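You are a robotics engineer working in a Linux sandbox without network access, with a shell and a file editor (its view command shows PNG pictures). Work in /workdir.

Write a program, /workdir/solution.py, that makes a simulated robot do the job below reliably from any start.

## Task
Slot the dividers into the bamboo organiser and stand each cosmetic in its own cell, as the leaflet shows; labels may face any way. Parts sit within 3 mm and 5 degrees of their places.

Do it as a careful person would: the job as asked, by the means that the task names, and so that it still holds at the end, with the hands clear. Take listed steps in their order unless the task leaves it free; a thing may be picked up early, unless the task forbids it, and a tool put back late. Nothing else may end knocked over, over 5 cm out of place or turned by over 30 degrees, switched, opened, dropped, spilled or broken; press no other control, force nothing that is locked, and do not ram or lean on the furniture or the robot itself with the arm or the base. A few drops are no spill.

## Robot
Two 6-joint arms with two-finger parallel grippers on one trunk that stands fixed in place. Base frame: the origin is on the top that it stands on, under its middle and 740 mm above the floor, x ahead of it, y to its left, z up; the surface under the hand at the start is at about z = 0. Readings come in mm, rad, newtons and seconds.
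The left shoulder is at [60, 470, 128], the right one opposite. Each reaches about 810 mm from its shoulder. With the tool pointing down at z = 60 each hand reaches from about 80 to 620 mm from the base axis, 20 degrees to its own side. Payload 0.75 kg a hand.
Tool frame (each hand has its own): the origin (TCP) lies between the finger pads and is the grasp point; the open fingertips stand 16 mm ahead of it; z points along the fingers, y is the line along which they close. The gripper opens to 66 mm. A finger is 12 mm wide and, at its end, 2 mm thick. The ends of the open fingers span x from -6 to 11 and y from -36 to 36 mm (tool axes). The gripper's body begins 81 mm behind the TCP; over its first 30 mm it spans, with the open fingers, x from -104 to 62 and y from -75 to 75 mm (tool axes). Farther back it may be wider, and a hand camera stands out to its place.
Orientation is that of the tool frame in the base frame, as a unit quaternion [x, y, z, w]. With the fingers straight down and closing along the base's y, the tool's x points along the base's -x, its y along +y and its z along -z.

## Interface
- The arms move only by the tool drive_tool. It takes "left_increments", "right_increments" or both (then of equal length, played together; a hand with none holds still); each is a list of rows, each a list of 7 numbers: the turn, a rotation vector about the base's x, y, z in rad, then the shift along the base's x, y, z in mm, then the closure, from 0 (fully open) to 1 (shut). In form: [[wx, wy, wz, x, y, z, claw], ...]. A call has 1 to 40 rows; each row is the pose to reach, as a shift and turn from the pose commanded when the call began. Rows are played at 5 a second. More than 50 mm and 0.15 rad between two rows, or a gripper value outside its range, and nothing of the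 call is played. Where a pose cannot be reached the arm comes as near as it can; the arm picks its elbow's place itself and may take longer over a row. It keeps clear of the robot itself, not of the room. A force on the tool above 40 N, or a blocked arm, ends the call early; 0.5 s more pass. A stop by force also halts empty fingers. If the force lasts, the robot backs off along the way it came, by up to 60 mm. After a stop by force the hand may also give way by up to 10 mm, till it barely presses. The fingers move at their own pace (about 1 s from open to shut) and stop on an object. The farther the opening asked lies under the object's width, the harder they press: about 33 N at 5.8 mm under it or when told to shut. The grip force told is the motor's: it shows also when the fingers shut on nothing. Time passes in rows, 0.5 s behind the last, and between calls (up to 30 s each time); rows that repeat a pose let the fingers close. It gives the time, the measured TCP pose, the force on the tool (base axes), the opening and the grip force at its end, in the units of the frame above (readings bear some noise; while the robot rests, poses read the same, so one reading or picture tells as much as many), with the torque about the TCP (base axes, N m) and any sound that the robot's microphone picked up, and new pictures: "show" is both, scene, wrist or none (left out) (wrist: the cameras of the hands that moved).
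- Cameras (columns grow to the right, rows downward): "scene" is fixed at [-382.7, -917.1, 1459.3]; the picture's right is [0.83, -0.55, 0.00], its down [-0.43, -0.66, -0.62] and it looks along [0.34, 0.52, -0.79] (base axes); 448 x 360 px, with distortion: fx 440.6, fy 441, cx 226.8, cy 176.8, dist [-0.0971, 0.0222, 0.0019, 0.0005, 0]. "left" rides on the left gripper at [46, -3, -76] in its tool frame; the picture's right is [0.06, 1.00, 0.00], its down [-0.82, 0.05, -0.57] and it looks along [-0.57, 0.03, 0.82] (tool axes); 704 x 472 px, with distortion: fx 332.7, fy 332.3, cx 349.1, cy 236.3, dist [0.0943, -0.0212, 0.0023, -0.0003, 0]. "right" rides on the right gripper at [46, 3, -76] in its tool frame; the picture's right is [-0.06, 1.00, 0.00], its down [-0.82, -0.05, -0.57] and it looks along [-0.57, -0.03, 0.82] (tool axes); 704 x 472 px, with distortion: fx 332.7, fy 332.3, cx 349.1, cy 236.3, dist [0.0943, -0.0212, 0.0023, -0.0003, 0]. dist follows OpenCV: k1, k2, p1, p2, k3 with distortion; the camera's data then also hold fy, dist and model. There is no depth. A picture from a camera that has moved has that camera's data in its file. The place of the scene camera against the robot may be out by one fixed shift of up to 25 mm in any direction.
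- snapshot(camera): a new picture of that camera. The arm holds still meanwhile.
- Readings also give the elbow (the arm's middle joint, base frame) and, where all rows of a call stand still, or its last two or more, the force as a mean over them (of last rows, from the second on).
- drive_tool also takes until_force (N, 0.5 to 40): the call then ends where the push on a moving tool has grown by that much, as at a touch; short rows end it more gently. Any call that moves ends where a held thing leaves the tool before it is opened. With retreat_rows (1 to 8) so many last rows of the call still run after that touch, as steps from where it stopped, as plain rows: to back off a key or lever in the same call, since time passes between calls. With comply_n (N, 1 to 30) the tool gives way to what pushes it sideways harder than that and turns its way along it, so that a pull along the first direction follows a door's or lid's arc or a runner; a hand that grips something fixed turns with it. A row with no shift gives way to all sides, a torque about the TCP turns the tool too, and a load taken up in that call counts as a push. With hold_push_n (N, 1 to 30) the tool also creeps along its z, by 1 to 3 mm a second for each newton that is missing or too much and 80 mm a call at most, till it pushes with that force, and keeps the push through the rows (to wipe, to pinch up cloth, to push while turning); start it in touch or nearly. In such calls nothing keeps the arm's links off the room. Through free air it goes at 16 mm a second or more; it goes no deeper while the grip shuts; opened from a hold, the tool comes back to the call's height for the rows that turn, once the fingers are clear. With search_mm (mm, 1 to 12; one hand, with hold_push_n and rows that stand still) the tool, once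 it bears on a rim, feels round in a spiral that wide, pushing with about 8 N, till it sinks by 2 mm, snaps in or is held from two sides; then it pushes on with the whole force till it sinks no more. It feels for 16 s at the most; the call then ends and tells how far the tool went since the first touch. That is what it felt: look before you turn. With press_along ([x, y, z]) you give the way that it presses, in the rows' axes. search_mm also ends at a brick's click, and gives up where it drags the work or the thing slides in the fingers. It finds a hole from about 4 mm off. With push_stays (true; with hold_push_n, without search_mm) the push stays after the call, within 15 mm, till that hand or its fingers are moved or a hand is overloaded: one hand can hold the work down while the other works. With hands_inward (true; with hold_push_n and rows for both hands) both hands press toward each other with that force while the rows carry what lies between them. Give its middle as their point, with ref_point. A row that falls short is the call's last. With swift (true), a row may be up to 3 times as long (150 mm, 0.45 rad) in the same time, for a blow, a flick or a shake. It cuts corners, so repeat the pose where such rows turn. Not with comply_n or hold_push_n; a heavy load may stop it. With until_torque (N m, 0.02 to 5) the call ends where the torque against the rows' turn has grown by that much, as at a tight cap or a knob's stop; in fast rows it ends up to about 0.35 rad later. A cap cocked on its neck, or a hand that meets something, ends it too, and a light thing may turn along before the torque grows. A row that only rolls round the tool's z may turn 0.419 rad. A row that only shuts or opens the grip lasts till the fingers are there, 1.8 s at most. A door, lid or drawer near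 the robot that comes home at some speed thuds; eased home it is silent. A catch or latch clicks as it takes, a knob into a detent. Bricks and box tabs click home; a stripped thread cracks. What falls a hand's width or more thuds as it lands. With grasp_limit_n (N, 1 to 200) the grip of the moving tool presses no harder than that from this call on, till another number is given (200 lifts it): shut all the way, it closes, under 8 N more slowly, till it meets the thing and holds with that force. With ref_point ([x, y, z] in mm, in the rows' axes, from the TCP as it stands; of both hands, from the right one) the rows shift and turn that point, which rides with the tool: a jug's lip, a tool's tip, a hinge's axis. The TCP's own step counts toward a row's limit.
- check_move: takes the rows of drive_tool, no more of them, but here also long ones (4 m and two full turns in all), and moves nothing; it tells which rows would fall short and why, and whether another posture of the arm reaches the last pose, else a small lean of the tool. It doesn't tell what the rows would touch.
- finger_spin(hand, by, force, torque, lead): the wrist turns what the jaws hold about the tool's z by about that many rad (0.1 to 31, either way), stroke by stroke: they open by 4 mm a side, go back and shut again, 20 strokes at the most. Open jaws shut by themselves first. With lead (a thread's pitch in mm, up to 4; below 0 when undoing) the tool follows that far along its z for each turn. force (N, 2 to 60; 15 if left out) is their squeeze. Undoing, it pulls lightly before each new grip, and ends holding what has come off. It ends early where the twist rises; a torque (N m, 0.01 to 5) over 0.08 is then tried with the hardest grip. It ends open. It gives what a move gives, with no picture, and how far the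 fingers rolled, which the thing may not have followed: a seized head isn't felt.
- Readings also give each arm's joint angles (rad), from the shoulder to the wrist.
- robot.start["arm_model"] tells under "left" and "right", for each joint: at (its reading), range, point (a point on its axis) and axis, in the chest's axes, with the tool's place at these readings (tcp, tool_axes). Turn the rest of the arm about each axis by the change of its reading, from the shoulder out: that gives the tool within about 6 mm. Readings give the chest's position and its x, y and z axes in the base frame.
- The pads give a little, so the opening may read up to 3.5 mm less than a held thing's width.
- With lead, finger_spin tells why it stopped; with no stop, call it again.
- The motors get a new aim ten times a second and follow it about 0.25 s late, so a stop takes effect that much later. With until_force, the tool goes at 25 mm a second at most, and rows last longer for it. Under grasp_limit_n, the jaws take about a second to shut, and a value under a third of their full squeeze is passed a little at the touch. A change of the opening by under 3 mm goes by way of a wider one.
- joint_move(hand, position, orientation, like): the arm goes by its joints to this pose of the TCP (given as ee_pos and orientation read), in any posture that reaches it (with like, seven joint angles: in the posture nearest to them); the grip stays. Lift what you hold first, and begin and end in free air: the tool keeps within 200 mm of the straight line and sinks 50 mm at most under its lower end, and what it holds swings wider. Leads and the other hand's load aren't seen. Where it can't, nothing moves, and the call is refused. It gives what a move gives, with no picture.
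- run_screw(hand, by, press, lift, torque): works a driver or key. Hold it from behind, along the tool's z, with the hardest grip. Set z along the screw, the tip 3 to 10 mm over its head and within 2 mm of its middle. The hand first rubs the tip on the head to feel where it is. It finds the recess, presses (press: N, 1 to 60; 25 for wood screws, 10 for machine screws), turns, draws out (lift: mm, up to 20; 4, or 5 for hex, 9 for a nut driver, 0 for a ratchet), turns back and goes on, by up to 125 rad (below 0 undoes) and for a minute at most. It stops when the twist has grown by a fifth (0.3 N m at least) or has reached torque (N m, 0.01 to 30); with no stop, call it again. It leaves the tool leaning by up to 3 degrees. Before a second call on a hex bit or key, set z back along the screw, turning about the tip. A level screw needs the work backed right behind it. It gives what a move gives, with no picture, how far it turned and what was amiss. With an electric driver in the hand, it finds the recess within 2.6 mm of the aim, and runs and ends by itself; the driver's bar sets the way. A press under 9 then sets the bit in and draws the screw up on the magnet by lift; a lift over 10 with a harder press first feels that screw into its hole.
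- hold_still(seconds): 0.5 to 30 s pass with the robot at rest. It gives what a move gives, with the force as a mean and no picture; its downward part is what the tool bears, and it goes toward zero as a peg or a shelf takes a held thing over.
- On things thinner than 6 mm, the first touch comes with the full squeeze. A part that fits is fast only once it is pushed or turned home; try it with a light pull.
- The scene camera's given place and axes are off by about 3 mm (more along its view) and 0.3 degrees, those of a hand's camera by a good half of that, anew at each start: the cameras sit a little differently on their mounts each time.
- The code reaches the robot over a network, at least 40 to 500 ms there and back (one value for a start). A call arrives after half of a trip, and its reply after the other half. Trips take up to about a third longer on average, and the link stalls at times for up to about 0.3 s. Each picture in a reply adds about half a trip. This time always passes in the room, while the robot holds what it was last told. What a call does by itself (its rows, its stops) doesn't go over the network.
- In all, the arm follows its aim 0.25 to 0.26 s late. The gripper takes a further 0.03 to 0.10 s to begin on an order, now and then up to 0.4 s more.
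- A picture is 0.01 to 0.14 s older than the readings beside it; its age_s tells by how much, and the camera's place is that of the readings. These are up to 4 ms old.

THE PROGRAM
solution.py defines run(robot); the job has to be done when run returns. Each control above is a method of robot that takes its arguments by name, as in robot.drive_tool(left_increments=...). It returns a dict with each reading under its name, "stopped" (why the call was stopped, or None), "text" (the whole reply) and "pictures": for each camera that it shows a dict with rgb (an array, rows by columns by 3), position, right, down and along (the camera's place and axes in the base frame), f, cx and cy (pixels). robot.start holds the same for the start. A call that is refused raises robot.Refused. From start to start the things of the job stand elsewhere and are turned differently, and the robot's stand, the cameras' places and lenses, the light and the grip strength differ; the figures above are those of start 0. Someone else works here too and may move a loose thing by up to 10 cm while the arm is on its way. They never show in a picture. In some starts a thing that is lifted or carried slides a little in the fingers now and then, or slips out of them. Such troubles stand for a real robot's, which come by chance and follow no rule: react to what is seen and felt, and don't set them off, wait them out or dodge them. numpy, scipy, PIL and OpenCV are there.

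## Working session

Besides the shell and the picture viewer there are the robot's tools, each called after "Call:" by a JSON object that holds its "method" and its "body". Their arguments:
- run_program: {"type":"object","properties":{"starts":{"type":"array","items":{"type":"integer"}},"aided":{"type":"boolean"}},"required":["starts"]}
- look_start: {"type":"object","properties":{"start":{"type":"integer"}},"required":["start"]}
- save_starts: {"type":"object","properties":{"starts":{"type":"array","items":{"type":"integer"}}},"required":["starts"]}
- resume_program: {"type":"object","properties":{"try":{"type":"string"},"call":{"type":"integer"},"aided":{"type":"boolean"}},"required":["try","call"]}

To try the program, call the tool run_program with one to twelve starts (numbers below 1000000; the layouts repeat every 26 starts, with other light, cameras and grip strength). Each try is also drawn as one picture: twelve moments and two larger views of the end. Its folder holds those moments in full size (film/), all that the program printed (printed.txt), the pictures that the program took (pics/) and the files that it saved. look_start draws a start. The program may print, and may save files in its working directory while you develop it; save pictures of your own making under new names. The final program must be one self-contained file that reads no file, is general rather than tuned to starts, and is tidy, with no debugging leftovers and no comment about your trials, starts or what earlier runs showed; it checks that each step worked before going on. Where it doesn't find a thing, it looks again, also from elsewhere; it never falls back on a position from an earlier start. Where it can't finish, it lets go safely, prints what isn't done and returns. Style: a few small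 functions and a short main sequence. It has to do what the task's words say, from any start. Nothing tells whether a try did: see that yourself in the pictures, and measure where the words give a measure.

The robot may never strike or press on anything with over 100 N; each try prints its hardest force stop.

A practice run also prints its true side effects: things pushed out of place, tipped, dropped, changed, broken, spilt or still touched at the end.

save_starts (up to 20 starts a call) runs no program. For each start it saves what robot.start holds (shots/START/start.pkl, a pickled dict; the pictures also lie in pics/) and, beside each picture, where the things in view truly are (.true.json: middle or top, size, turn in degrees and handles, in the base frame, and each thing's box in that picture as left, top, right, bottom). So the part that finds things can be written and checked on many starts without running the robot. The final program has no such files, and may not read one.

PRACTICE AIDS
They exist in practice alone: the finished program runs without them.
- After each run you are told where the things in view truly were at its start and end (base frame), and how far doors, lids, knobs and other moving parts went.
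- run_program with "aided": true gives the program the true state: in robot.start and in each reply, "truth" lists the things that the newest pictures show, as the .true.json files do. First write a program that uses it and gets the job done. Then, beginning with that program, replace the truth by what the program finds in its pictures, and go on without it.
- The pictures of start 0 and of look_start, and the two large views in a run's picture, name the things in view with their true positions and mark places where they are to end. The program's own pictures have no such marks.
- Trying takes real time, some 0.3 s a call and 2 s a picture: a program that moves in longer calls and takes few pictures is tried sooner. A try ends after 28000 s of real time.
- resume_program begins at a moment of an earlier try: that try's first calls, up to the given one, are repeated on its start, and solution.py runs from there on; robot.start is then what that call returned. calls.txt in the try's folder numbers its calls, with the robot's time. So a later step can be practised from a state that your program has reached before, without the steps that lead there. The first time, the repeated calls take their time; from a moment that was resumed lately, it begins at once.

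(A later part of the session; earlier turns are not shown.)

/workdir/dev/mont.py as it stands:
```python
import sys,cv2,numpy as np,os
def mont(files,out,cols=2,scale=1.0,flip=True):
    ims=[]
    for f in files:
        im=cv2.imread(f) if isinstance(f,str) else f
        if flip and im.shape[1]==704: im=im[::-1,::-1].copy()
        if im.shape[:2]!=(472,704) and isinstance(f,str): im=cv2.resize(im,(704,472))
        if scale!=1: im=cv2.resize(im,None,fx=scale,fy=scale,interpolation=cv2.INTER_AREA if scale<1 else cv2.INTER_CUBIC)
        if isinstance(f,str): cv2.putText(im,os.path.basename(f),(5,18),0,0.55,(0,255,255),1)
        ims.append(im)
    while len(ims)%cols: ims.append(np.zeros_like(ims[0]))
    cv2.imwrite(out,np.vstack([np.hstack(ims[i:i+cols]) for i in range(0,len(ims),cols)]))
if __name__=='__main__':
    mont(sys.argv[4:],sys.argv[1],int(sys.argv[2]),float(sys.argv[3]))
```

Call:
{"method": "run_program", "body": {"starts": [211,212,213,214,215,216,217,218,219,220,221,222]}}

```text
start 211: the program ran to its end; ended at 1503 s after 621 calls; force stops 0; side effects: none; picture: runs/026_start211/film.png
truly, at the start (base frame, mm): long divider middle [253.0, 313.0, 26.0], turned -90.0 degrees; long divider middle [307.0, 313.0, 26.0], turned -90.0 degrees; short divider middle [361.0, 313.0, 26.0], turned -90.0 degrees; short divider middle [415.0, 313.0, 26.0], turned -90.0 degrees; short divider middle [469.0, 313.0, 26.0], turned -90.0 degrees; primer bottle middle [465.0, 116.0, 58.0], turned -138.0 degrees; face mist middle [221.0, -313.0, 54.0], turned -44.0 degrees; lip gloss middle [397.0, -247.0, 57.0], turned -90.0 degrees; kabuki brush middle [479.0, -313.0, 46.0], turned 121.0 degrees; red lipstick middle [117.0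, -218.0, 38.0], turned -98.0 degrees; pink lipstick middle [412.0, -314.0, 38.0], turned -87.0 degrees; orange lipstick middle [400.0, -186.0, 46.0], turned 49.0 degrees; blush stick middle [430.0, -96.0, 43.0], turned -34.0 degrees; blue nail varnish middle [268.0, -192.0, 45.0], turned -5.0 degrees; green nail varnish middle [125.0, -156.0, 37.0], turned -68.0 degrees; yellow nail varnish middle [494.0, -29.0, 45.0], turned 45.0 degrees
truly, at the end (base frame, mm): long divider middle [368.0, 68.0, 34.0], turned -90.0 degrees; long divider middle [324.0, 68.0, 34.0], turned -90.0 degrees; short divider middle [346.0, 111.0, 34.0], turned 0.0 degrees; short divider middle [345.0, 67.0, 34.0], turned 180.0 degrees; short divider middle [346.0, 24.0, 34.0], turned 0.0 degrees; primer bottle middle [391.0, 135.0, 66.0], turned 16.0 degrees; face mist middle [390.0, 92.0, 70.0], turned -24.0 degrees; lip gloss middle [390.0, 46.0, 65.0], turned -61.0 degrees; kabuki brush middle [388.0, 1.0, 62.0], turned -41.0 degrees; red lipstick middle [348.0, 134.0, 54.0], turned -98.0 degrees; pink lipstick middle [346.0, 92.0, 54.0], turned 78.0 degrees; orange lipstick middle [346.0, 47.0, 54.0], turned 52.0 degrees; blush stick middle [345.0, 2.0, 51.0], turned -19.0 degrees; blue nail varnish middle [302.0, 136.0, 53.0], turned 176.0 degrees; green nail varnish middle [302.0, 91.0, 53.0], turned -68.0 degrees; yellow nail varnish middle [301.0, 47.0, 53.0], turned 45.0 degrees
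Done.

start 212: the program ran to its end; ended at 1287 s after 541 calls; force stops 0; side effects: none; picture: runs/026_start212/film.png
truly, at the start (base frame, mm): long divider middle [203.0, 313.0, 26.0], turned -90.0 degrees; long divider middle [257.0, 313.0, 26.0], turned -90.0 degrees; short divider middle [311.0, 313.0, 26.0], turned -90.0 degrees; short divider middle [365.0, 313.0, 26.0], turned -90.0 degrees; short divider middle [419.0, 313.0, 26.0], turned -90.0 degrees; primer bottle middle [291.0, -259.0, 58.0], turned 120.0 degrees; face mist middle [569.0, -212.0, 54.0], turned -124.0 degrees; lip gloss middle [347.0, -247.0, 57.0], turned -90.0 degrees; kabuki brush middle [428.0, -111.0, 54.0], turned 45.0 degrees; pink lipstick middle [178.0, -21.0, 46.0], turned 68.0 degrees; orange lipstick middle [398.0, -182.0, 46.0], turned -155.0 degrees; blush stick middle [419.0, -287.0, 43.0], turned 96.0 degrees; blue nail varnish middle [353.0, -151.0, 45.0], turned -16.0 degrees; green nail varnish middle [93.0, -263.0, 14.0], turned 93.0 degrees; yellow nail varnish middle [298.0, -55.0, 45.0], turned -82.0 degrees; bamboo organiser middle [295.0, 68.0, 28.0], turned -90.0 degrees
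truly, at the end (base frame, mm): long divider middle [270.0, 74.0, 34.0], turned -90.0 degrees; long divider middle [315.0, 74.0, 34.0], turned -90.0 degrees; short divider middle [293.0, 117.0, 34.0], turned 1.0 degrees; short divider middle [293.0, 29.0, 34.0], turned -179.0 degrees; short divider middle [293.0, 73.0, 34.0], turned -180.0 degrees; primer bottle middle [336.0, 140.0, 66.0], turned 163.0 degrees; face mist middle [336.0, 97.0, 70.0], turned -110.0 degrees; lip gloss middle [337.0, 54.0, 65.0], turned -74.0 degrees; kabuki brush middle [336.0, 8.0, 62.0], turned 61.0 degrees; red lipstick middle [292.0, 141.0, 54.0], turned -81.0 degrees; pink lipstick middle [292.0, 96.0, 54.0], turned 69.0 degrees; orange lipstick middle [292.0, 53.0, 54.0], turned -168.0 degrees; blush stick middle [293.0, 10.0, 51.0], turned -98.0 degrees; blue nail varnish middle [248.0, 142.0, 53.0], turned 18.0 degrees; green nail varnish middle [249.0, 96.0, 53.0], turned -52.0 degrees; yellow nail varnish middle [250.0, 51.0, 53.0], turned -67.0 degrees
Trouble: the right arm stopped short (stopped in row 11 (right hand): the held thing left the tool; the commanded pose is now the measured one)
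Done.

start 213: the program ran to its end; ended at 1488 s after 623 calls; force stops 0; side effects: none; picture: runs/026_start213/film.png
truly, at the start (base frame, mm): long divider middle [203.0, 213.0, 26.0], turned -90.0 degrees; long divider middle [257.0, 213.0, 26.0], turned -90.0 degrees; short divider middle [311.0, 213.0, 26.0], turned -90.0 degrees; short divider middle [365.0, 213.0, 26.0], turned -90.0 degrees; short divider middle [419.0, 213.0, 26.0], turned -90.0 degrees; primer bottle middle [442.0, -336.0, 58.0], turned -132.0 degrees; face mist middle [405.0, -158.0, 62.0], turned -117.0 degrees; lip gloss middle [347.0, -347.0, 57.0], turned -90.0 degrees; kabuki brush middle [116.0, 12.0, 46.0], turned 14.0 degrees; pink lipstick middle [231.0, -452.0, 38.0], turned 140.0 degrees; orange lipstick middle [177.0, -412.0, 38.0], turned 174.0 degrees; blue nail varnish middle [288.0, -421.0, 37.0], turned 76.0 degrees; green nail varnish middle [292.0, -180.0, 45.0], turned 2.0 degrees; yellow nail varnish middle [406.0, -74.0, 45.0], turned -173.0 degrees; pink t-shirt middle [384.0, -556.0, 41.0], its own corners (two of the hem, then the upper outer ends) [[465.0, -560.0, 6.0], [379.0, -579.0, 6.0], [363.0, -474.0, 15.0], [442.0, -615.0, 10.0]], the middle of its top edge [289.0, -503.0, 6.0], 16% lying open; small washing tub middle [390.0, -552.0, 45.0], turned 90.0 degrees
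truly, at the end (base frame, mm): long divider middle [267.0, -29.0, 34.0], turned -90.0 degrees; long divider middle [311.0, -29.0, 34.0], turned -90.0 degrees; short divider middle [289.0, 15.0, 34.0], turned 0.0 degrees; short divider middle [289.0, -73.0, 34.0], turned 180.0 degrees; short divider middle [289.0, -29.0, 34.0], turned 0.0 degrees; primer bottle middle [332.0, 37.0, 66.0], turned 34.0 degrees; face mist middle [333.0, -6.0, 70.0], turned -101.0 degrees; lip gloss middle [333.0, -49.0, 65.0], turned -45.0 degrees; kabuki brush middle [334.0, -94.0, 62.0], turned 75.0 degrees; red lipstick middle [289.0, 38.0, 54.0], turned -179.0 degrees; pink lipstick middle [291.0, -5.0, 54.0], turned 156.0 degrees; orange lipstick middle [288.0, -49.0, 54.0], turned 15.0 degrees; blush stick middle [289.0, -93.0, 51.0], turned -72.0 degrees; blue nail varnish middle [244.0, 37.0, 53.0], turned 18.0 degrees; green nail varnish middle [244.0, -6.0, 53.0], turned -179.0 degrees; yellow nail varnish middle [245.0, -49.0, 53.0], turned -128.0 degrees
Done.

start 214: the program ran to its end; ended at 1381 s after 569 calls; force stops 0; side effects: none; picture: runs/026_start214/film.png
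truly, at the start (base frame, mm): long divider middle [203.0, 313.0, 26.0], turned -90.0 degrees; long divider middle [257.0, 313.0, 26.0], turned -90.0 degrees; short divider middle [311.0, 313.0, 26.0], turned -90.0 degrees; short divider middle [365.0, 313.0, 26.0], turned -90.0 degrees; short divider middle [419.0, 313.0, 26.0], turned -90.0 degrees; primer bottle middle [407.0, 94.0, 58.0], turned -2.0 degrees; face mist middle [454.0, -173.0, 62.0], turned -127.0 degrees; lip gloss middle [347.0, -247.0, 57.0], turned -90.0 degrees; kabuki brush middle [99.0, -66.0, 46.0], turned 144.0 degrees; red lipstick middle [487.0, 103.0, 36.0], turned 23.0 degrees; pink lipstick middle [125.0, 38.0, 38.0], turned -81.0 degrees; orange lipstick middle [248.0, -92.0, 46.0], turned -79.0 degrees; blush stick middle [439.0, 5.0, 43.0], turned -111.0 degrees; blue nail varnish middle [375.0, -63.0, 45.0], turned -61.0 degrees; green nail varnish middle [387.0, -313.0, 37.0], turned -8.0 degrees; yellow nail varnish middle [114.0, -315.0, 37.0], turned 120.0 degrees
truly, at the end (base frame, mm): long divider middle [270.0, 76.0, 34.0], turned -91.0 degrees; long divider middle [314.0, 76.0, 34.0], turned 89.0 degrees; short divider middle [293.0, 120.0, 34.0], turned 179.0 degrees; short divider middle [291.0, 75.0, 34.0], turned -1.0 degrees; short divider middle [291.0, 31.0, 34.0], turned 179.0 degrees; primer bottle middle [336.0, 140.0, 66.0], turned 147.0 degrees; face mist middle [337.0, 97.0, 70.0], turned -113.0 degrees; lip gloss middle [335.0, 55.0, 65.0], turned -76.0 degrees; kabuki brush middle [334.0, 9.0, 62.0], turned 53.0 degrees; red lipstick middle [293.0, 142.0, 54.0], turned -1.0 degrees; pink lipstick middle [291.0, 97.0, 54.0], turned 174.0 degrees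; orange lipstick middle [290.0, 53.0, 54.0], turned -79.0 degrees; blush stick middle [290.0, 12.0, 51.0], turned -157.0 degrees; blue nail varnish middle [250.0, 142.0, 53.0], turned -61.0 degrees; green nail varnish middle [248.0, 100.0, 53.0], turned 171.0 degrees; yellow nail varnish middle [246.0, 55.0, 53.0], turned -60.0 degrees
Done.

start 215: the program ran to its end; ended at 1362 s after 537 calls; force stops 0; side effects: none; picture: runs/026_start215/film.png
truly, at the start (base frame, mm): long divider middle [203.0, 313.0, 26.0], turned -90.0 degrees; long divider middle [257.0, 313.0, 26.0], turned -90.0 degrees; short divider middle [311.0, 313.0, 26.0], turned -90.0 degrees; short divider middle [365.0, 313.0, 26.0], turned -90.0 degrees; short divider middle [419.0, 313.0, 26.0], turned -90.0 degrees; primer bottle middle [203.0, -242.0, 58.0], turned -166.0 degrees; face mist middle [446.0, 48.0, 62.0], turned 73.0 degrees; lip gloss middle [347.0, -247.0, 57.0], turned -90.0 degrees; kabuki brush middle [178.0, 122.0, 54.0], turned 111.0 degrees; red lipstick middle [455.0, -4.0, 46.0], turned 53.0 degrees; pink lipstick middle [327.0, -190.0, 46.0], turned 25.0 degrees; orange lipstick middle [225.0, -106.0, 46.0], turned -34.0 degrees; blush stick middle [334.0, -332.0, 35.0], turned 82.0 degrees; blue nail varnish middle [303.0, -69.0, 45.0], turned -77.0 degrees; green nail varnish middle [67.0, -133.0, 37.0], turned 108.0 degrees; yellow nail varnish middle [392.0, -265.0, 45.0], turned 124.0 degrees
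truly, at the end (base frame, mm): long divider middle [267.0, 71.0, 34.0], turned 89.0 degrees; long divider middle [310.0, 70.0, 34.0], turned -91.0 degrees; short divider middle [290.0, 114.0, 34.0], turned -1.0 degrees; short divider middle [288.0, 70.0, 34.0], turned -1.0 degrees; short divider middle [287.0, 26.0, 34.0], turned -1.0 degrees; primer bottle middle [334.0, 136.0, 66.0], turned -135.0 degrees; face mist middle [333.0, 91.0, 70.0], turned 42.0 degrees; lip gloss middle [333.0, 49.0, 65.0], turned -76.0 degrees; kabuki brush middle [330.0, 5.0, 62.0], turned 64.0 degrees; red lipstick middle [290.0, 136.0, 54.0], turned 67.0 degrees; pink lipstick middle [287.0, 93.0, 54.0], turned -156.0 degrees; orange lipstick middle [287.0, 48.0, 54.0], turned -35.0 degrees; blush stick middle [285.0, 5.0, 51.0], turned -145.0 degrees; blue nail varnish middle [245.0, 138.0, 53.0], turned -78.0 degrees; green nail varnish middle [244.0, 93.0, 53.0], turned 107.0 degrees; yellow nail varnish middle [243.0, 49.0, 53.0], turned -58.0 degrees
Done.

start 216: the program ran to its end; ended at 2020 s after 871 calls; force stops 0; side effects: none; picture: runs/026_start216/film.png
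truly, at the start (base frame, mm): long divider middle [203.0, 213.0, 26.0], turned -90.0 degrees; long divider middle [257.0, 213.0, 26.0], turned -90.0 degrees; short divider middle [311.0, 213.0, 26.0], turned -90.0 degrees; short divider middle [365.0, 213.0, 26.0], turned -90.0 degrees; short divider middle [419.0, 213.0, 26.0], turned -90.0 degrees; primer bottle middle [335.0, -394.0, 58.0], turned -162.0 degrees; face mist middle [433.0, 95.0, 62.0], turned 92.0 degrees; lip gloss middle [347.0, -347.0, 57.0], turned -90.0 degrees; red lipstick middle [243.0, -153.0, 46.0], turned 9.0 degrees; pink lipstick middle [350.0, -177.0, 46.0], turned 179.0 degrees; orange lipstick middle [146.0, -179.0, 38.0], turned 92.0 degrees; blush stick middle [406.0, -53.0, 43.0], turned -176.0 degrees; blue nail varnish middle [405.0, -318.0, 45.0], turned -94.0 degrees; green nail varnish middle [87.0, -28.0, 37.0], turned 75.0 degrees; yellow nail varnish middle [124.0, -108.0, 37.0], turned -128.0 degrees; pink t-shirt middle [384.0, -556.0, 41.0], its own corners (two of the hem, then the upper outer ends) [[465.0, -560.0, 6.0], [379.0, -579.0, 6.0], [363.0, -474.0, 15.0], [442.0, -615.0, 10.0]], the middle of its top edge [289.0, -503.0, 6.0], 16% lying open
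truly, at the end (base frame, mm): long divider middle [273.0, -32.0, 34.0], turned 89.0 degrees; long divider middle [317.0, -33.0, 34.0], turned -91.0 degrees; short divider middle [296.0, 11.0, 34.0], turned -1.0 degrees; short divider middle [295.0, -32.0, 34.0], turned -1.0 degrees; short divider middle [293.0, -76.0, 34.0], turned -1.0 degrees; primer bottle middle [339.0, 32.0, 66.0], turned -178.0 degrees; face mist middle [339.0, -11.0, 70.0], turned 61.0 degrees; lip gloss middle [337.0, -55.0, 65.0], turned -61.0 degrees; kabuki brush middle [338.0, -98.0, 62.0], turned 72.0 degrees; red lipstick middle [297.0, 32.0, 54.0], turned 142.0 degrees; pink lipstick middle [294.0, -10.0, 54.0], turned 81.0 degrees; orange lipstick middle [294.0, -54.0, 54.0], turned 91.0 degrees; blush stick middle [293.0, -98.0, 51.0], turned 64.0 degrees; blue nail varnish middle [251.0, 33.0, 53.0], turned 71.0 degrees; green nail varnish middle [251.0, -10.0, 53.0], turned -60.0 degrees; yellow nail varnish middle [250.0, -53.0, 53.0], turned -128.0 degrees
Trouble: the kabuki brush has not stayed where it was put
Trouble: there is no way to move the kabuki brush
Trouble: there is no way to move the kabuki brush
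Trouble: there is no way to move the kabuki brush
Trouble: the right arm stopped short (stopped in row 10 (right hand): the held thing left the tool; the commanded pose is now the measured one)
Done.

start 217: the program ran to its end; ended at 1208 s after 555 calls; force stops 0; side effects: none; picture: runs/026_start217/film.png
truly, at the start (base frame, mm): long divider middle [253.0, 263.0, 26.0], turned -90.0 degrees; long divider middle [307.0, 263.0, 26.0], turned -90.0 degrees; short divider middle [361.0, 263.0, 26.0], turned -90.0 degrees; short divider middle [415.0, 263.0, 26.0], turned -90.0 degrees; short divider middle [469.0, 263.0, 26.0], turned -90.0 degrees; primer bottle middle [454.0, 65.0, 58.0], turned 174.0 degrees; face mist middle [482.0, -126.0, 62.0], turned 132.0 degrees; lip gloss middle [397.0, -297.0, 57.0], turned -90.0 degrees; kabuki brush middle [234.0, -402.0, 46.0], turned -109.0 degrees; red lipstick middle [245.0, 8.0, 46.0], turned 96.0 degrees; pink lipstick middle [149.0, -119.0, 38.0], turned 123.0 degrees; orange lipstick middle [364.0, -361.0, 38.0], turned -99.0 degrees; blush stick middle [420.0, -362.0, 35.0], turned 127.0 degrees; blue nail varnish middle [82.0, -74.0, 37.0], turned -159.0 degrees; green nail varnish middle [158.0, 95.0, 37.0], turned -79.0 degrees; yellow nail varnish middle [174.0, -33.0, 37.0], turned 55.0 degrees
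truly, at the end (base frame, mm): long divider middle [363.0, 19.0, 34.0], turned 89.0 degrees; long divider middle [319.0, 20.0, 34.0], turned -91.0 degrees; short divider middle [341.0, 63.0, 34.0], turned 179.0 degrees; short divider middle [342.0, 19.0, 34.0], turned -1.0 degrees; short divider middle [341.0, -25.0, 34.0], turned -1.0 degrees; primer bottle middle [387.0, 85.0, 66.0], turned 173.0 degrees; face mist middle [385.0, 42.0, 70.0], turned 146.0 degrees; lip gloss middle [385.0, -3.0, 65.0], turned -76.0 degrees; kabuki brush middle [385.0, -48.0, 62.0], turned -80.0 degrees; red lipstick middle [343.0, 85.0, 54.0], turned 96.0 degrees; pink lipstick middle [339.0, 41.0, 54.0], turned 123.0 degrees; orange lipstick middle [340.0, -2.0, 54.0], turned -25.0 degrees; blush stick middle [339.0, -46.0, 51.0], turned -69.0 degrees; blue nail varnish middle [300.0, 85.0, 53.0], turned -10.0 degrees; green nail varnish middle [296.0, 42.0, 53.0], turned -141.0 degrees; yellow nail varnish middle [296.0, -2.0, 53.0], turned 54.0 degrees
Done.

start 218: the program ran to its end; ended at 1212 s after 522 calls; force stops 0; side effects: none; picture: runs/026_start218/film.png
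truly, at the start (base frame, mm): long divider middle [203.0, 313.0, 26.0], turned -90.0 degrees; long divider middle [257.0, 313.0, 26.0], turned -90.0 degrees; short divider middle [311.0, 313.0, 26.0], turned -90.0 degrees; short divider middle [365.0, 313.0, 26.0], turned -90.0 degrees; short divider middle [419.0, 313.0, 26.0], turned -90.0 degrees; primer bottle middle [502.0, -192.0, 50.0], turned -99.0 degrees; face mist middle [344.0, 196.0, 62.0], turned 47.0 degrees; lip gloss middle [347.0, -247.0, 57.0], turned -90.0 degrees; kabuki brush middle [180.0, -260.0, 54.0], turned 42.0 degrees; red lipstick middle [223.0, -358.0, 38.0], turned 54.0 degrees; pink lipstick middle [412.0, -77.0, 46.0], turned -169.0 degrees; orange lipstick middle [87.0, 140.0, 38.0], turned -109.0 degrees; blush stick middle [430.0, 30.0, 43.0], turned -127.0 degrees; blue nail varnish middle [305.0, -330.0, 37.0], turned 8.0 degrees; green nail varnish middle [95.0, -100.0, 14.0], turned -91.0 degrees; yellow nail varnish middle [215.0, -157.0, 45.0], turned -145.0 degrees
truly, at the end (base frame, mm): long divider middle [276.0, 70.0, 34.0], turned 90.0 degrees; long divider middle [320.0, 70.0, 34.0], turned -90.0 degrees; short divider middle [298.0, 115.0, 34.0], turned 0.0 degrees; short divider middle [298.0, 70.0, 34.0], turned 180.0 degrees; short divider middle [298.0, 27.0, 34.0], turned 0.0 degrees; primer bottle middle [342.0, 136.0, 66.0], turned -115.0 degrees; face mist middle [342.0, 92.0, 70.0], turned 32.0 degrees; lip gloss middle [341.0, 48.0, 65.0], turned -75.0 degrees; kabuki brush middle [341.0, 4.0, 62.0], turned 71.0 degrees; red lipstick middle [298.0, 136.0, 54.0], turned 160.0 degrees; pink lipstick middle [297.0, 91.0, 54.0], turned -155.0 degrees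; orange lipstick middle [297.0, 47.0, 54.0], turned -19.0 degrees; blush stick middle [298.0, 4.0, 51.0], turned 171.0 degrees; blue nail varnish middle [254.0, 136.0, 53.0], turned 158.0 degrees; green nail varnish middle [254.0, 91.0, 53.0], turned 180.0 degrees; yellow nail varnish middle [253.0, 49.0, 53.0], turned 34.0 degrees
Done.

start 219: the program ran to its end; ended at 1264 s after 526 calls; force stops 0; side effects: none; picture: runs/026_start219/film.png
truly, at the start (base frame, mm): long divider middle [253.0, 263.0, 26.0], turned -90.0 degrees; long divider middle [307.0, 263.0, 26.0], turned -90.0 degrees; short divider middle [361.0, 263.0, 26.0], turned -90.0 degrees; short divider middle [415.0, 263.0, 26.0], turned -90.0 degrees; short divider middle [469.0, 263.0, 26.0], turned -90.0 degrees; primer bottle middle [480.0, -4.0, 58.0], turned 54.0 degrees; face mist middle [476.0, -239.0, 62.0], turned 60.0 degrees; lip gloss middle [397.0, -297.0, 57.0], turned -90.0 degrees; kabuki brush middle [311.0, -380.0, 46.0], turned 91.0 degrees; red lipstick middle [352.0, -285.0, 46.0], turned -104.0 degrees; pink lipstick middle [468.0, -317.0, 46.0], turned 159.0 degrees; orange lipstick middle [529.0, -236.0, 38.0], turned -14.0 degrees; blush stick middle [222.0, 45.0, 43.0], turned 46.0 degrees; blue nail varnish middle [408.0, -115.0, 45.0], turned 14.0 degrees; green nail varnish middle [238.0, -36.0, 45.0], turned -153.0 degrees; yellow nail varnish middle [381.0, -385.0, 14.0], turned -11.0 degrees
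truly, at the end (base frame, mm): long divider middle [361.0, 23.0, 34.0], turned 88.0 degrees; long divider middle [317.0, 24.0, 34.0], turned -92.0 degrees; short divider middle [340.0, 67.0, 34.0], turned -1.0 degrees; short divider middle [339.0, 24.0, 34.0], turned -2.0 degrees; short divider middle [338.0, -21.0, 34.0], turned -1.0 degrees; primer bottle middle [385.0, 87.0, 66.0], turned 53.0 degrees; face mist middle [384.0, 45.0, 70.0], turned 72.0 degrees; lip gloss middle [382.0, 1.0, 65.0], turned -59.0 degrees; kabuki brush middle [381.0, -43.0, 62.0], turned -106.0 degrees; red lipstick middle [341.0, 90.0, 54.0], turned 58.0 degrees; pink lipstick middle [339.0, 46.0, 54.0], turned -35.0 degrees; orange lipstick middle [339.0, 1.0, 54.0], turned -18.0 degrees; blush stick middle [338.0, -42.0, 51.0], turned 45.0 degrees; blue nail varnish middle [298.0, 91.0, 53.0], turned 13.0 degrees; green nail varnish middle [295.0, 45.0, 53.0], turned -79.0 degrees; yellow nail varnish middle [295.0, 2.0, 53.0], turned 33.0 degrees
Done.

start 220: the program ran to its end; ended at 1213 s after 505 calls; force stops 0; side effects: none; picture: runs/026_start220/film.png
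truly, at the start (base frame, mm): long divider middle [203.0, 263.0, 26.0], turned -90.0 degrees; long divider middle [257.0, 263.0, 26.0], turned -90.0 degrees; short divider middle [311.0, 263.0, 26.0], turned -90.0 degrees; short divider middle [365.0, 263.0, 26.0], turned -90.0 degrees; short divider middle [419.0, 263.0, 26.0], turned -90.0 degrees; primer bottle middle [115.0, -321.0, 50.0], turned -157.0 degrees; face mist middle [127.0, 70.0, 54.0], turned -127.0 degrees; lip gloss middle [347.0, -297.0, 57.0], turned -90.0 degrees; kabuki brush middle [412.0, 150.0, 54.0], turned -179.0 degrees; red lipstick middle [417.0, -38.0, 46.0], turned 123.0 degrees; pink lipstick middle [575.0, -248.0, 38.0], turned 127.0 degrees; orange lipstick middle [394.0, -237.0, 46.0], turned -146.0 degrees; blush stick middle [438.0, -292.0, 43.0], turned -32.0 degrees; blue nail varnish middle [314.0, -158.0, 45.0], turned -45.0 degrees; green nail varnish middle [183.0, -218.0, 45.0], turned -40.0 degrees; yellow nail varnish middle [272.0, -287.0, 45.0], turned -105.0 degrees
truly, at the end (base frame, mm): long divider middle [313.0, 19.0, 34.0], turned -91.0 degrees; long divider middle [269.0, 20.0, 34.0], turned -91.0 degrees; short divider middle [291.0, 63.0, 34.0], turned -1.0 degrees; short divider middle [290.0, 20.0, 34.0], turned -1.0 degrees; short divider middle [290.0, -25.0, 34.0], turned -1.0 degrees; primer bottle middle [335.0, 84.0, 66.0], turned 22.0 degrees; face mist middle [335.0, 40.0, 70.0], turned -159.0 degrees; lip gloss middle [334.0, -3.0, 65.0], turned -76.0 degrees; kabuki brush middle [334.0, -47.0, 62.0], turned 150.0 degrees; red lipstick middle [291.0, 84.0, 54.0], turned 152.0 degrees; pink lipstick middle [290.0, 42.0, 54.0], turned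 126.0 degrees; orange lipstick middle [290.0, -2.0, 54.0], turned 34.0 degrees; blush stick middle [290.0, -45.0, 51.0], turned 178.0 degrees; blue nail varnish middle [247.0, 87.0, 53.0], turned 134.0 degrees; green nail varnish middle [246.0, 43.0, 53.0], turned -40.0 degrees; yellow nail varnish middle [246.0, 0.0, 53.0], turned 73.0 degrees
Done.

start 221: the program ran to its end; ended at 1213 s after 552 calls; force stops 0; side effects: none; picture: runs/026_start221/film.png
truly, at the start (base frame, mm): long divider middle [253.0, 263.0, 26.0], turned -90.0 degrees; long divider middle [307.0, 263.0, 26.0], turned -90.0 degrees; short divider middle [361.0, 263.0, 26.0], turned -90.0 degrees; short divider middle [415.0, 263.0, 26.0], turned -90.0 degrees; short divider middle [469.0, 263.0, 26.0], turned -90.0 degrees; primer bottle middle [273.0, -210.0, 58.0], turned -71.0 degrees; face mist middle [500.0, -117.0, 62.0], turned 174.0 degrees; lip gloss middle [397.0, -297.0, 57.0], turned -90.0 degrees; kabuki brush middle [116.0, -286.0, 46.0], turned -140.0 degrees; red lipstick middle [250.0, -401.0, 38.0], turned -63.0 degrees; pink lipstick middle [180.0, -20.0, 38.0], turned -156.0 degrees; orange lipstick middle [405.0, -142.0, 46.0], turned -11.0 degrees; blush stick middle [398.0, -202.0, 43.0], turned -40.0 degrees; blue nail varnish middle [312.0, -118.0, 45.0], turned -80.0 degrees; green nail varnish middle [177.0, -131.0, 37.0], turned 154.0 degrees; yellow nail varnish middle [295.0, -299.0, 45.0], turned 103.0 degrees
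truly, at the end (base frame, mm): long divider middle [368.0, 19.0, 34.0], turned -91.0 degrees; long divider middle [324.0, 19.0, 34.0], turned 89.0 degrees; short divider middle [347.0, 63.0, 34.0], turned 0.0 degrees; short divider middle [347.0, 19.0, 34.0], turned 0.0 degrees; short divider middle [346.0, -25.0, 34.0], turned -1.0 degrees; primer bottle middle [390.0, 85.0, 66.0], turned -41.0 degrees; face mist middle [390.0, 42.0, 70.0], turned -170.0 degrees; lip gloss middle [389.0, -3.0, 65.0], turned -75.0 degrees; kabuki brush middle [390.0, -47.0, 62.0], turned 100.0 degrees; red lipstick middle [347.0, 86.0, 54.0], turned 91.0 degrees; pink lipstick middle [347.0, 41.0, 54.0], turned -176.0 degrees; orange lipstick middle [345.0, -4.0, 54.0], turned -25.0 degrees; blush stick middle [346.0, -47.0, 51.0], turned -40.0 degrees; blue nail varnish middle [304.0, 85.0, 53.0], turned -64.0 degrees; green nail varnish middle [302.0, 41.0, 53.0], turned 155.0 degrees; yellow nail varnish middle [302.0, -1.0, 53.0], turned 103.0 degrees
Done.

start 222: the program ran to its end; ended at 1201 s after 503 calls; force stops 0; side effects: none; picture: runs/026_start222/film.png
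truly, at the start (base frame, mm): long divider middle [253.0, 313.0, 26.0], turned -90.0 degrees; long divider middle [307.0, 313.0, 26.0], turned -90.0 degrees; short divider middle [361.0, 313.0, 26.0], turned -90.0 degrees; short divider middle [415.0, 313.0, 26.0], turned -90.0 degrees; short divider middle [469.0, 313.0, 26.0], turned -90.0 degrees; primer bottle middle [104.0, -206.0, 50.0], turned 119.0 degrees; face mist middle [166.0, -4.0, 15.0], turned -90.0 degrees; lip gloss middle [397.0, -247.0, 57.0], turned -90.0 degrees; kabuki brush middle [203.0, 64.0, 46.0], turned -66.0 degrees; red lipstick middle [89.0, -58.0, 38.0], turned 66.0 degrees; pink lipstick middle [120.0, 26.0, 38.0], turned 173.0 degrees; orange lipstick middle [238.0, -269.0, 46.0], turned -58.0 degrees; blush stick middle [401.0, -90.0, 43.0], turned 75.0 degrees; blue nail varnish middle [342.0, -320.0, 37.0], turned -90.0 degrees; green nail varnish middle [124.0, 175.0, 37.0], turned 96.0 degrees; yellow nail varnish middle [231.0, -168.0, 45.0], turned -19.0 degrees
truly, at the end (base frame, mm): long divider middle [369.0, 72.0, 34.0], turned -90.0 degrees; long divider middle [325.0, 72.0, 34.0], turned -90.0 degrees; short divider middle [347.0, 28.0, 34.0], turned 179.0 degrees; short divider middle [347.0, 72.0, 34.0], turned 180.0 degrees; short divider middle [348.0, 116.0, 34.0], turned 180.0 degrees; primer bottle middle [391.0, 138.0, 66.0], turned -135.0 degrees; face mist middle [391.0, 95.0, 70.0], turned 88.0 degrees; lip gloss middle [391.0, 51.0, 65.0], turned -75.0 degrees; kabuki brush middle [391.0, 7.0, 62.0], turned -97.0 degrees; red lipstick middle [348.0, 138.0, 54.0], turned -145.0 degrees; pink lipstick middle [347.0, 95.0, 54.0], turned 69.0 degrees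; orange lipstick middle [346.0, 51.0, 54.0], turned -57.0 degrees; blush stick middle [347.0, 6.0, 51.0], turned 75.0 degrees; blue nail varnish middle [303.0, 139.0, 53.0], turned 91.0 degrees; green nail varnish middle [304.0, 94.0, 53.0], turned -175.0 degrees; yellow nail varnish middle [303.0, 50.0, 53.0], turned 161.0 degrees
Done.
```

```bash
cd /workdir; cp solution.py dev/solution_026.py; cp -r src dev/src_026; cat dev/chk.py; ls runs/026_start216 | head; ls runs/026_start216/film; cat runs/026_start216/printed.txt
```

```text
"""reads 'name numbers...' lines: true end positions; prints the worst offset from the cell centres"""
import sys,numpy as np,ends
for l in sys.stdin:
    n,_,v=l.strip().partition(' ')
    if v:
        ends.ENDS[n]=v; o,c,y=ends.true_offsets(n); d=np.hypot(*o.T); print(n,'worst %.1f (#%d) rms %.1f'%(d.max(),d.argmax(),np.sqrt((d**2).mean())),'mean',np.round(o.mean(0),1),'centre',np.round(c),'yaw %.1f'%np.degrees(y))
calls.txt
film
film.png
pics
printed.txt
solution.py
00_0s.png
01_57s.png
02_106s.png
03_186s.png
04_307s.png
05_495s.png
06_688s.png
07_968s.png
08_1194s.png
09_1473s.png
10_1723s.png
11_2020s.png
Trouble: the kabuki brush has not stayed where it was put
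Trouble: there is no way to move the kabuki brush
Trouble: there is no way to move the kabuki brush
Trouble: there is no way to move the kabuki brush
Trouble: the right arm stopped short (stopped in row 10 (right hand): the held thing left the tool; the commanded pose is now the measured one)
Done.
```

View /workdir/runs/026_start216/film.png

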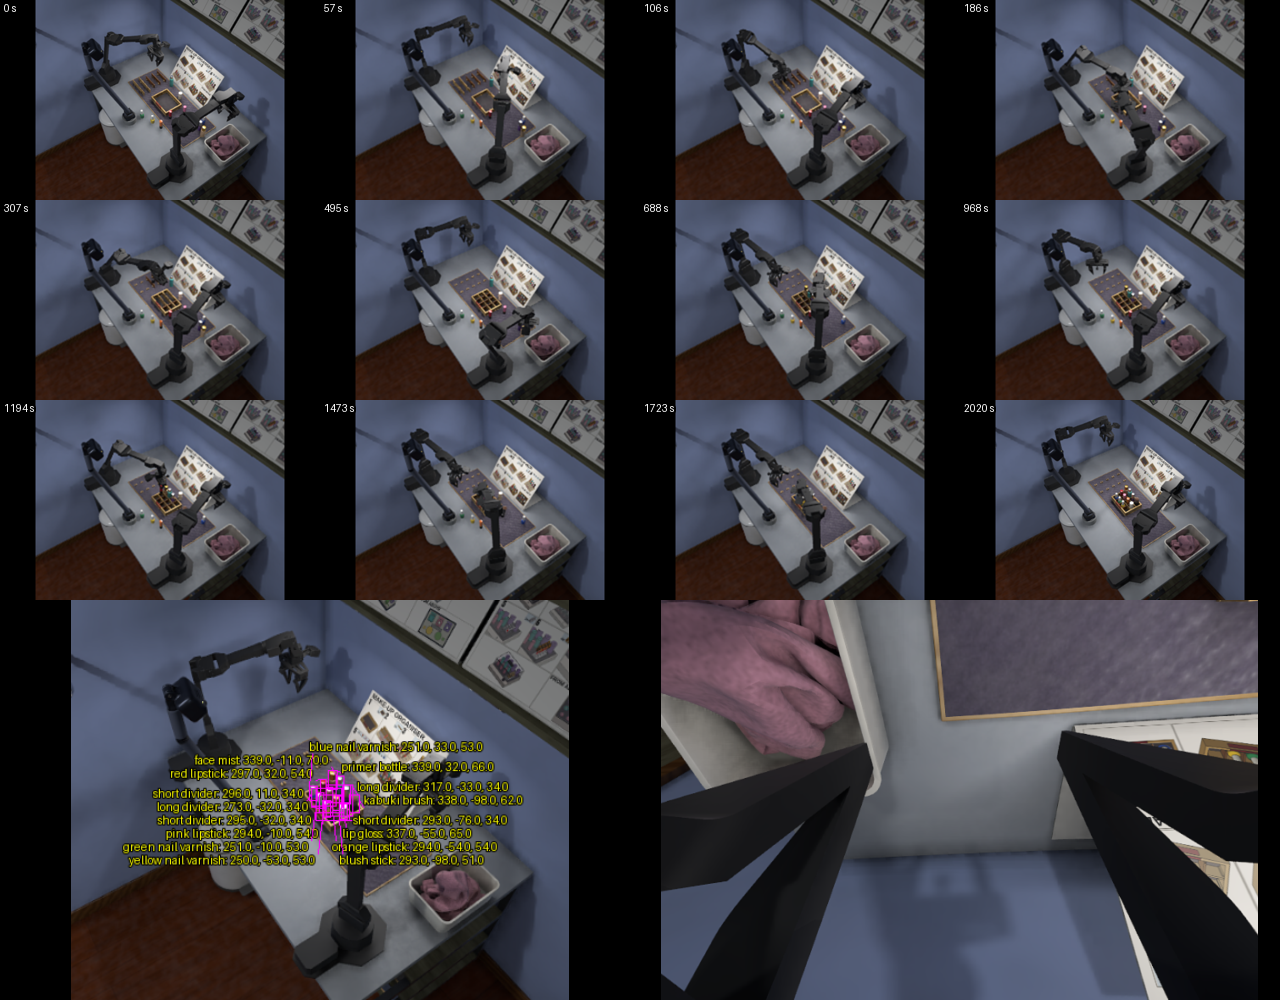

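```bash
cd /workdir/dev; cat ends.py | tail -20; python chk.py <<E
211 368 68 324 68 346 111 345 67 346 24 391 135 390 92 390 46 388 1 348 134 346 92 346 47 345 2 302 136 302 91 301 47
212 270 74 315 74 293 117 293 29 293 73 336 140 336 97 337 54 336 8 292 141 292 96 292 53 293 10 248 142 249 96 250 51
213 267 -29 311 -29 289 15 289 -73 289 -29 332 37 333 -6 333 -49 334 -94 289 38 291 -5 288 -49 289 -93 244 37 244 -6 245 -49
214 270 76 314 76 293 120 291 75 291 31 336 140 337 97 335 55 334 9 293 142 291 97 290 53 290 12 250 142 248 100 246 55
215 267 71 310 70 290 114 288 70 287 26 334 136 333 91 333 49 330 5 290 136 287 93 287 48 285 5 245 138 244 93 243 49
216 273 -32 317 -33 296 11 295 -32 293 -76 339 32 339 -11 337 -55 338 -98 297 32 294 -10 294 -54 293 -98 251 33 251 -10 250 -53
217 363 19 319 20 341 63 342 19 341 -25 387 85 385 42 385 -3 385 -48 343 85 339 41 340 -2 339 -46 300 85 296 42 296 -2
218 276 70 320 70 298 115 298 70 298 27 342 136 342 92 341 48 341 4 298 136 297 91 297 47 298 4 254 136 254 91 253 49
219 361 23 317 24 340 67 339 24 338 -21 385 87 384 45 382 1 381 -43 341 90 339 46 339 1 338 -42 298 91 295 45 295 2
220 313 19 269 20 291 63 290 20 290 -25 335 84 335 40 334 -3 334 -47 291 84 290 42 290 -2 290 -45 247 87 246 43 246 0
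221 368 19 324 19 347 63 347 19 346 -25 390 85 390 42 389 -3 390 -47 347 86 347 41 345 -4 346 -47 304 85 302 41 302 -1
222 369 72 325 72 347 28 347 72 348 116 391 138 391 95 391 51 391 7 348 138 347 95 346 51 347 6 303 139 304 94 303 50
E
grep -n "left the tool\|held thing" ../runs/026_start216/calls.txt ../runs/026_start212/calls.txt | head; sed -n 1,5p ../runs/026_start216/calls.txt; ls ../runs/026_start216/pics | wc -l
```

```text
"""True end positions as reported: five dividers, eleven cosmetics."""
import numpy as np
ENDS={
'017_start5':"318 -30 274 -30 295 -74 296 -30 296 14 340 34 339 -7 339 -51 340 -96 295 35 295 -9 296 -51 295 -96 253 37 251 -10 251 -52",
'017_start17':"367 18 323 18 346 -26 346 18 346 62 390 85 389 41 390 -4 390 -46 346 87 345 40 345 -3 346 -47 301 85 301 42 302 -4",
'017_start2':"366 18 323 18 345 -26 345 18 345 62 387 86 387 40 390 -3 388 -47 344 86 346 42 344 -3 345 -47 301 85 301 40 300 -3",
'017_start14':"365 72 321 73 343 29 343 72 344 116 387 139 386 95 387 51 389 8 342 139 340 95 342 50 343 7 298 139 297 95 300 51",
'017_start3':"366 70 322 70 344 25 343 70 344 114 388 135 388 90 388 49 387 4 345 135 344 93 343 49 341 3 300 137 298 92 299 48",
}
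def true_offsets(run,yaw=None):
    a=np.array(ENDS[run].split(),float).reshape(-1,2); d,c=a[:5],a[5:]
    centre=d.mean(0)
    if yaw is None:
        nom=np.round((d-centre)/22)*22; e=d-centre-nom
        yaw=(nom[:,0]*e[:,1]-nom[:,1]*e[:,0]).sum()/(nom**2).sum()
    R=np.array([[np.cos(yaw),-np.sin(yaw)],[np.sin(yaw),np.cos(yaw)]])
    cells=np.array([(44*(1-k//4),44*(1.5-k%4)) for k in range(11)])
    return (c-centre)@R-cells,centre,yaw
211 worst 2.4 (#1) rms 1.8 mean [0.1 1.2] centre [346.  68.] yaw 0.0
212 worst 2.7 (#8) rms 1.8 mean [-0.3  1.3] centre [293.  73.] yaw 0.0
213 worst 2.8 (#5) rms 1.7 mean [-0.1  1.3] centre [289. -29.] yaw 0.0
214 worst 2.5 (#7) rms 1.5 mean [-0.5  0.5] centre [292.  76.] yaw -1.0
215 worst 2.6 (#2) rms 1.5 mean [-0.7  0.5] centre [288.  70.] yaw -1.8
216 worst 2.7 (#8) rms 1.5 mean [-0.5 -0. ] centre [295. -32.] yaw -1.8
217 worst 2.5 (#8) rms 1.6 mean [-0.2  0.2] centre [341.  19.] yaw -0.3
218 worst 1.7 (#5) rms 1.1 mean [-0.5 -0.6] centre [298.  70.] yaw 0.0
219 worst 1.6 (#8) rms 1.0 mean [0.2 0.1] centre [339.  23.] yaw -1.3
220 worst 2.0 (#10) rms 1.2 mean [-0.3  0.4] centre [291.  19.] yaw -0.8
221 worst 1.6 (#10) rms 1.1 mean [-0.3  0.3] centre [346.  19.] yaw -0.5
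222 worst 1.5 (#1) rms 1.0 mean [-0.2  0.6] centre [347.  72.] yaw -0.5
1 2.0 s drive_tool
2 4.3 s drive_tool
3 4.4 s snapshot
4 7.8 s drive_tool
5 7.9 s snapshot
490
```

```bash
cd /workdir; ls runs/026_start216/pics | head -8; cat runs/026_start216/pics/*005*.json 2>/dev/null | head -50; awk '{print $1,$2,$4}' runs/026_start216/calls.txt | sed -n '225,330p' | tr '\n' ';'; cat dev/pics.py
```

```text
000_left.json
000_left.png
000_right.json
000_right.png
000_scene.json
000_scene.png
003_left.json
003_left.png
225 495.0 drive_tool;226 495.0 snapshot;227 497.9 drive_tool;228 499.3 drive_tool;229 500.6 drive_tool;230 503.4 drive_tool;231 512.4 drive_tool;232 517.0 drive_tool;233 523.0 drive_tool;234 523.0 snapshot;235 523.2 snapshot;236 525.1 drive_tool;237 527.5 drive_tool;238 529.9 drive_tool;239 531.4 drive_tool;240 534.1 drive_tool;241 534.2 snapshot;242 534.3 snapshot;243 539.0 drive_tool;244 545.8 drive_tool;245 547.7 drive_tool;246 552.5 drive_tool;247 552.6 snapshot;248 555.6 drive_tool;249 557.0 drive_tool;250 558.3 drive_tool;251 559.9 drive_tool;252 562.7 drive_tool;253 567.7 drive_tool;254 572.6 drive_tool;255 572.7 snapshot;256 572.9 snapshot;257 574.8 drive_tool;258 576.2 drive_tool;259 577.7 drive_tool;260 579.0 drive_tool;261 580.5 drive_tool;262 581.9 drive_tool;263 583.2 drive_tool;264 584.6 drive_tool;265 586.8 drive_tool;266 589.1 drive_tool;267 590.5 drive_tool;268 592.0 drive_tool;269 593.4 drive_tool;270 594.7 drive_tool;271 595.9 drive_tool;272 598.3 drive_tool;273 598.4 snapshot;274 598.5 snapshot;275 605.1 drive_tool;276 609.4 drive_tool;277 611.2 drive_tool;278 616.4 drive_tool;279 616.5 snapshot;280 619.6 drive_tool;281 621.0 drive_tool;282 623.6 drive_tool;283 628.1 drive_tool;284 634.0 drive_tool;285 634.1 snapshot;286 634.2 snapshot;287 636.4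 drive_tool;288 638.5 drive_tool;289 640.9 drive_tool;290 642.4 drive_tool;291 643.8 drive_tool;292 645.2 drive_tool;293 646.5 drive_tool;294 647.9 drive_tool;295 649.3 drive_tool;296 650.9 drive_tool;297 653.4 drive_tool;298 653.5 snapshot;299 653.7 snapshot;300 657.1 drive_tool;301 662.7 drive_tool;302 662.8 snapshot;303 664.6 drive_tool;304 667.6 drive_tool;305 669.0 drive_tool;306 672.0 drive_tool;307 680.6 drive_tool;308 680.9 snapshot;309 681.0 snapshot;310 687.6 drive_tool;311 689.0 drive_tool;312 690.3 drive_tool;313 691.7 drive_tool;314 693.1 drive_tool;315 695.2 drive_tool;316 696.6 drive_tool;317 698.0 drive_tool;318 699.3 drive_tool;319 700.7 drive_tool;320 702.0 drive_tool;321 703.4 drive_tool;322 704.8 drive_tool;323 707.0 drive_tool;324 709.4 drive_tool;325 709.4 snapshot;326 709.6 snapshot;327 715.7 drive_tool;328 717.0 drive_tool;329 718.5 drive_tool;330 719.9 drive_tool;"""pics.py RUN cols scale call-numbers...: montage of the snapshots at/before those call numbers"""
from lib import *
from mont import mont
d=log(sys.argv[1]); ims=[]
for k in map(int,sys.argv[4:]):
    while not d['calls'][k-1][2]['pictures']: k-=1
    for p in unpack(d['calls'][k-1][2])['pictures'].values():
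        im=np.uint8(255*(p['rgb'][::-1,::-1,::-1]/255)**.7).copy(); cv2.putText(im,str(k),(5,25),0,.8,(0,255,255),2); ims.append(im)
mont(ims,'/workdir/v/p.png',int(sys.argv[2]),float(sys.argv[3]),False)
```

```bash
cd /workdir; ls runs/026_start216/pics/*.png | sed 's/.*\///;s/.png//' | tr '\n' ' '; cat runs/026_start216/pics/003_left.json; cat > dev/pics2.py <<'E'
"""pics2.py RUN cols scale call-numbers...: montage from the run's pics folder"""
import sys,glob,cv2,numpy as np
from mont import mont
ims=[]
for k in sys.argv[4:]:
    for f in sorted(glob.glob('/workdir/runs/%s/pics/%03d_*.png'%(sys.argv[1],int(k)))):
        im=np.uint8(255*(cv2.imread(f)[::-1,::-1]/255)**.7).copy(); cv2.putText(im,f.split('/')[-1][:-4],(5,25),0,.8,(0,255,255),2); ims.append(im)
mont(ims,'/workdir/v/p.png',int(sys.argv[2]),float(sys.argv[3]),False)
E
```

```text
000_left 000_right 000_scene 003_left 006_left 008_left 011_left 014_left 016_left 019_left 025_right 027_right 030_right 032_right 035_right 038_right 040_right 043_right 045_right 052_left 062_right 063_left 078_right 079_left 086_right 087_left 092_left 102_right 103_left 111_right 112_left 119_right 120_left 126_left 133_right 134_left 158_right 159_left 167_right 168_left 173_left 184_right 185_left 202_right 203_left 215_right 216_left 222_left 230_right 231_left 243_right 244_left 256_right 257_left 264_right 273_left 274_right 280_left 281_right 287_left 295_right 296_left 314_right 315_left 321_right 327_left 328_right 341_left 342_right 345_right 351_left 352_right 369_left 370_right 383_left 384_right 392_left 393_right 400_left 402_left 404_left 406_left 408_left 410_left 412_left 417_right 419_right 421_right 423_right 425_right 427_right 429_right 431_right 433_right 438_left 440_left 442_left 444_left 446_left 448_left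 450_left 453_right 455_right 457_right 460_right 462_right 464_right 466_right 468_right 470_right 474_left 476_left 478_left 481_left 483_left 485_left 487_left 490_right 492_right 494_right 496_right 498_right 500_right 502_right 504_right 507_right 511_left 513_left 515_left 517_left 519_left 521_left 523_left 528_right 530_right 532_right 534_right 536_right 538_right 540_right 542_right 544_right 548_right 556_left 557_right 568_left 569_right 574_left 582_right 583_left 590_right 591_left 594_right 603_left 604_right 609_left 610_right 614_right 625_left 627_left 629_left 631_left 633_left 635_left 637_left 641_right 643_right 645_right 647_right 649_right 651_right 653_right 655_right 657_right 661_right 669_left 670_right 675_left 676_right 680_right 686_left 687_right 696_left 697_right 701_right 707_left 708_right 722_left 723_right 727_right 735_left 736_right 743_left 744_right 748_right 757_left 758_right 769_left 770_right 774_right 782_left 783_right 791_left 792_right 796_right 803_left 804_right 816_left 817_right 820_right 827_left 828_right 833_left 834_right 837_right 843_left 844_right 855_left 856_right 860_right 867_left 868_right 875_left 876_right 879_right 886_left 887_right 895_left 896_right 902_left 904_left 906_left 908_left 910_left 912_left 914_left 917_right 919_right 921_right 923_right 925_right 927_right 929_right 931_right 933_right {"position": [101.5, 152.7, 340.5], "right": [0.4511, 0.8924, 0.0154], "down": [0.8065, -0.4149, 0.4213], "along": [0.3824, -0.1776, -0.9068], "f": 332.7, "cx": 349.1, "cy": 236.3, "fy": 332.3, "dist": [0.0943, -0.0212, 0.0023, -0.0003, 0], "model": "radial", "age_s": 0.022}
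```

```bash
cd /workdir/dev; python pics2.py 026_start216 4 0.62 321 327 328 341 342 345 351 352 369 370 383 384 392 393 423 431
```

```text
(no output)
```

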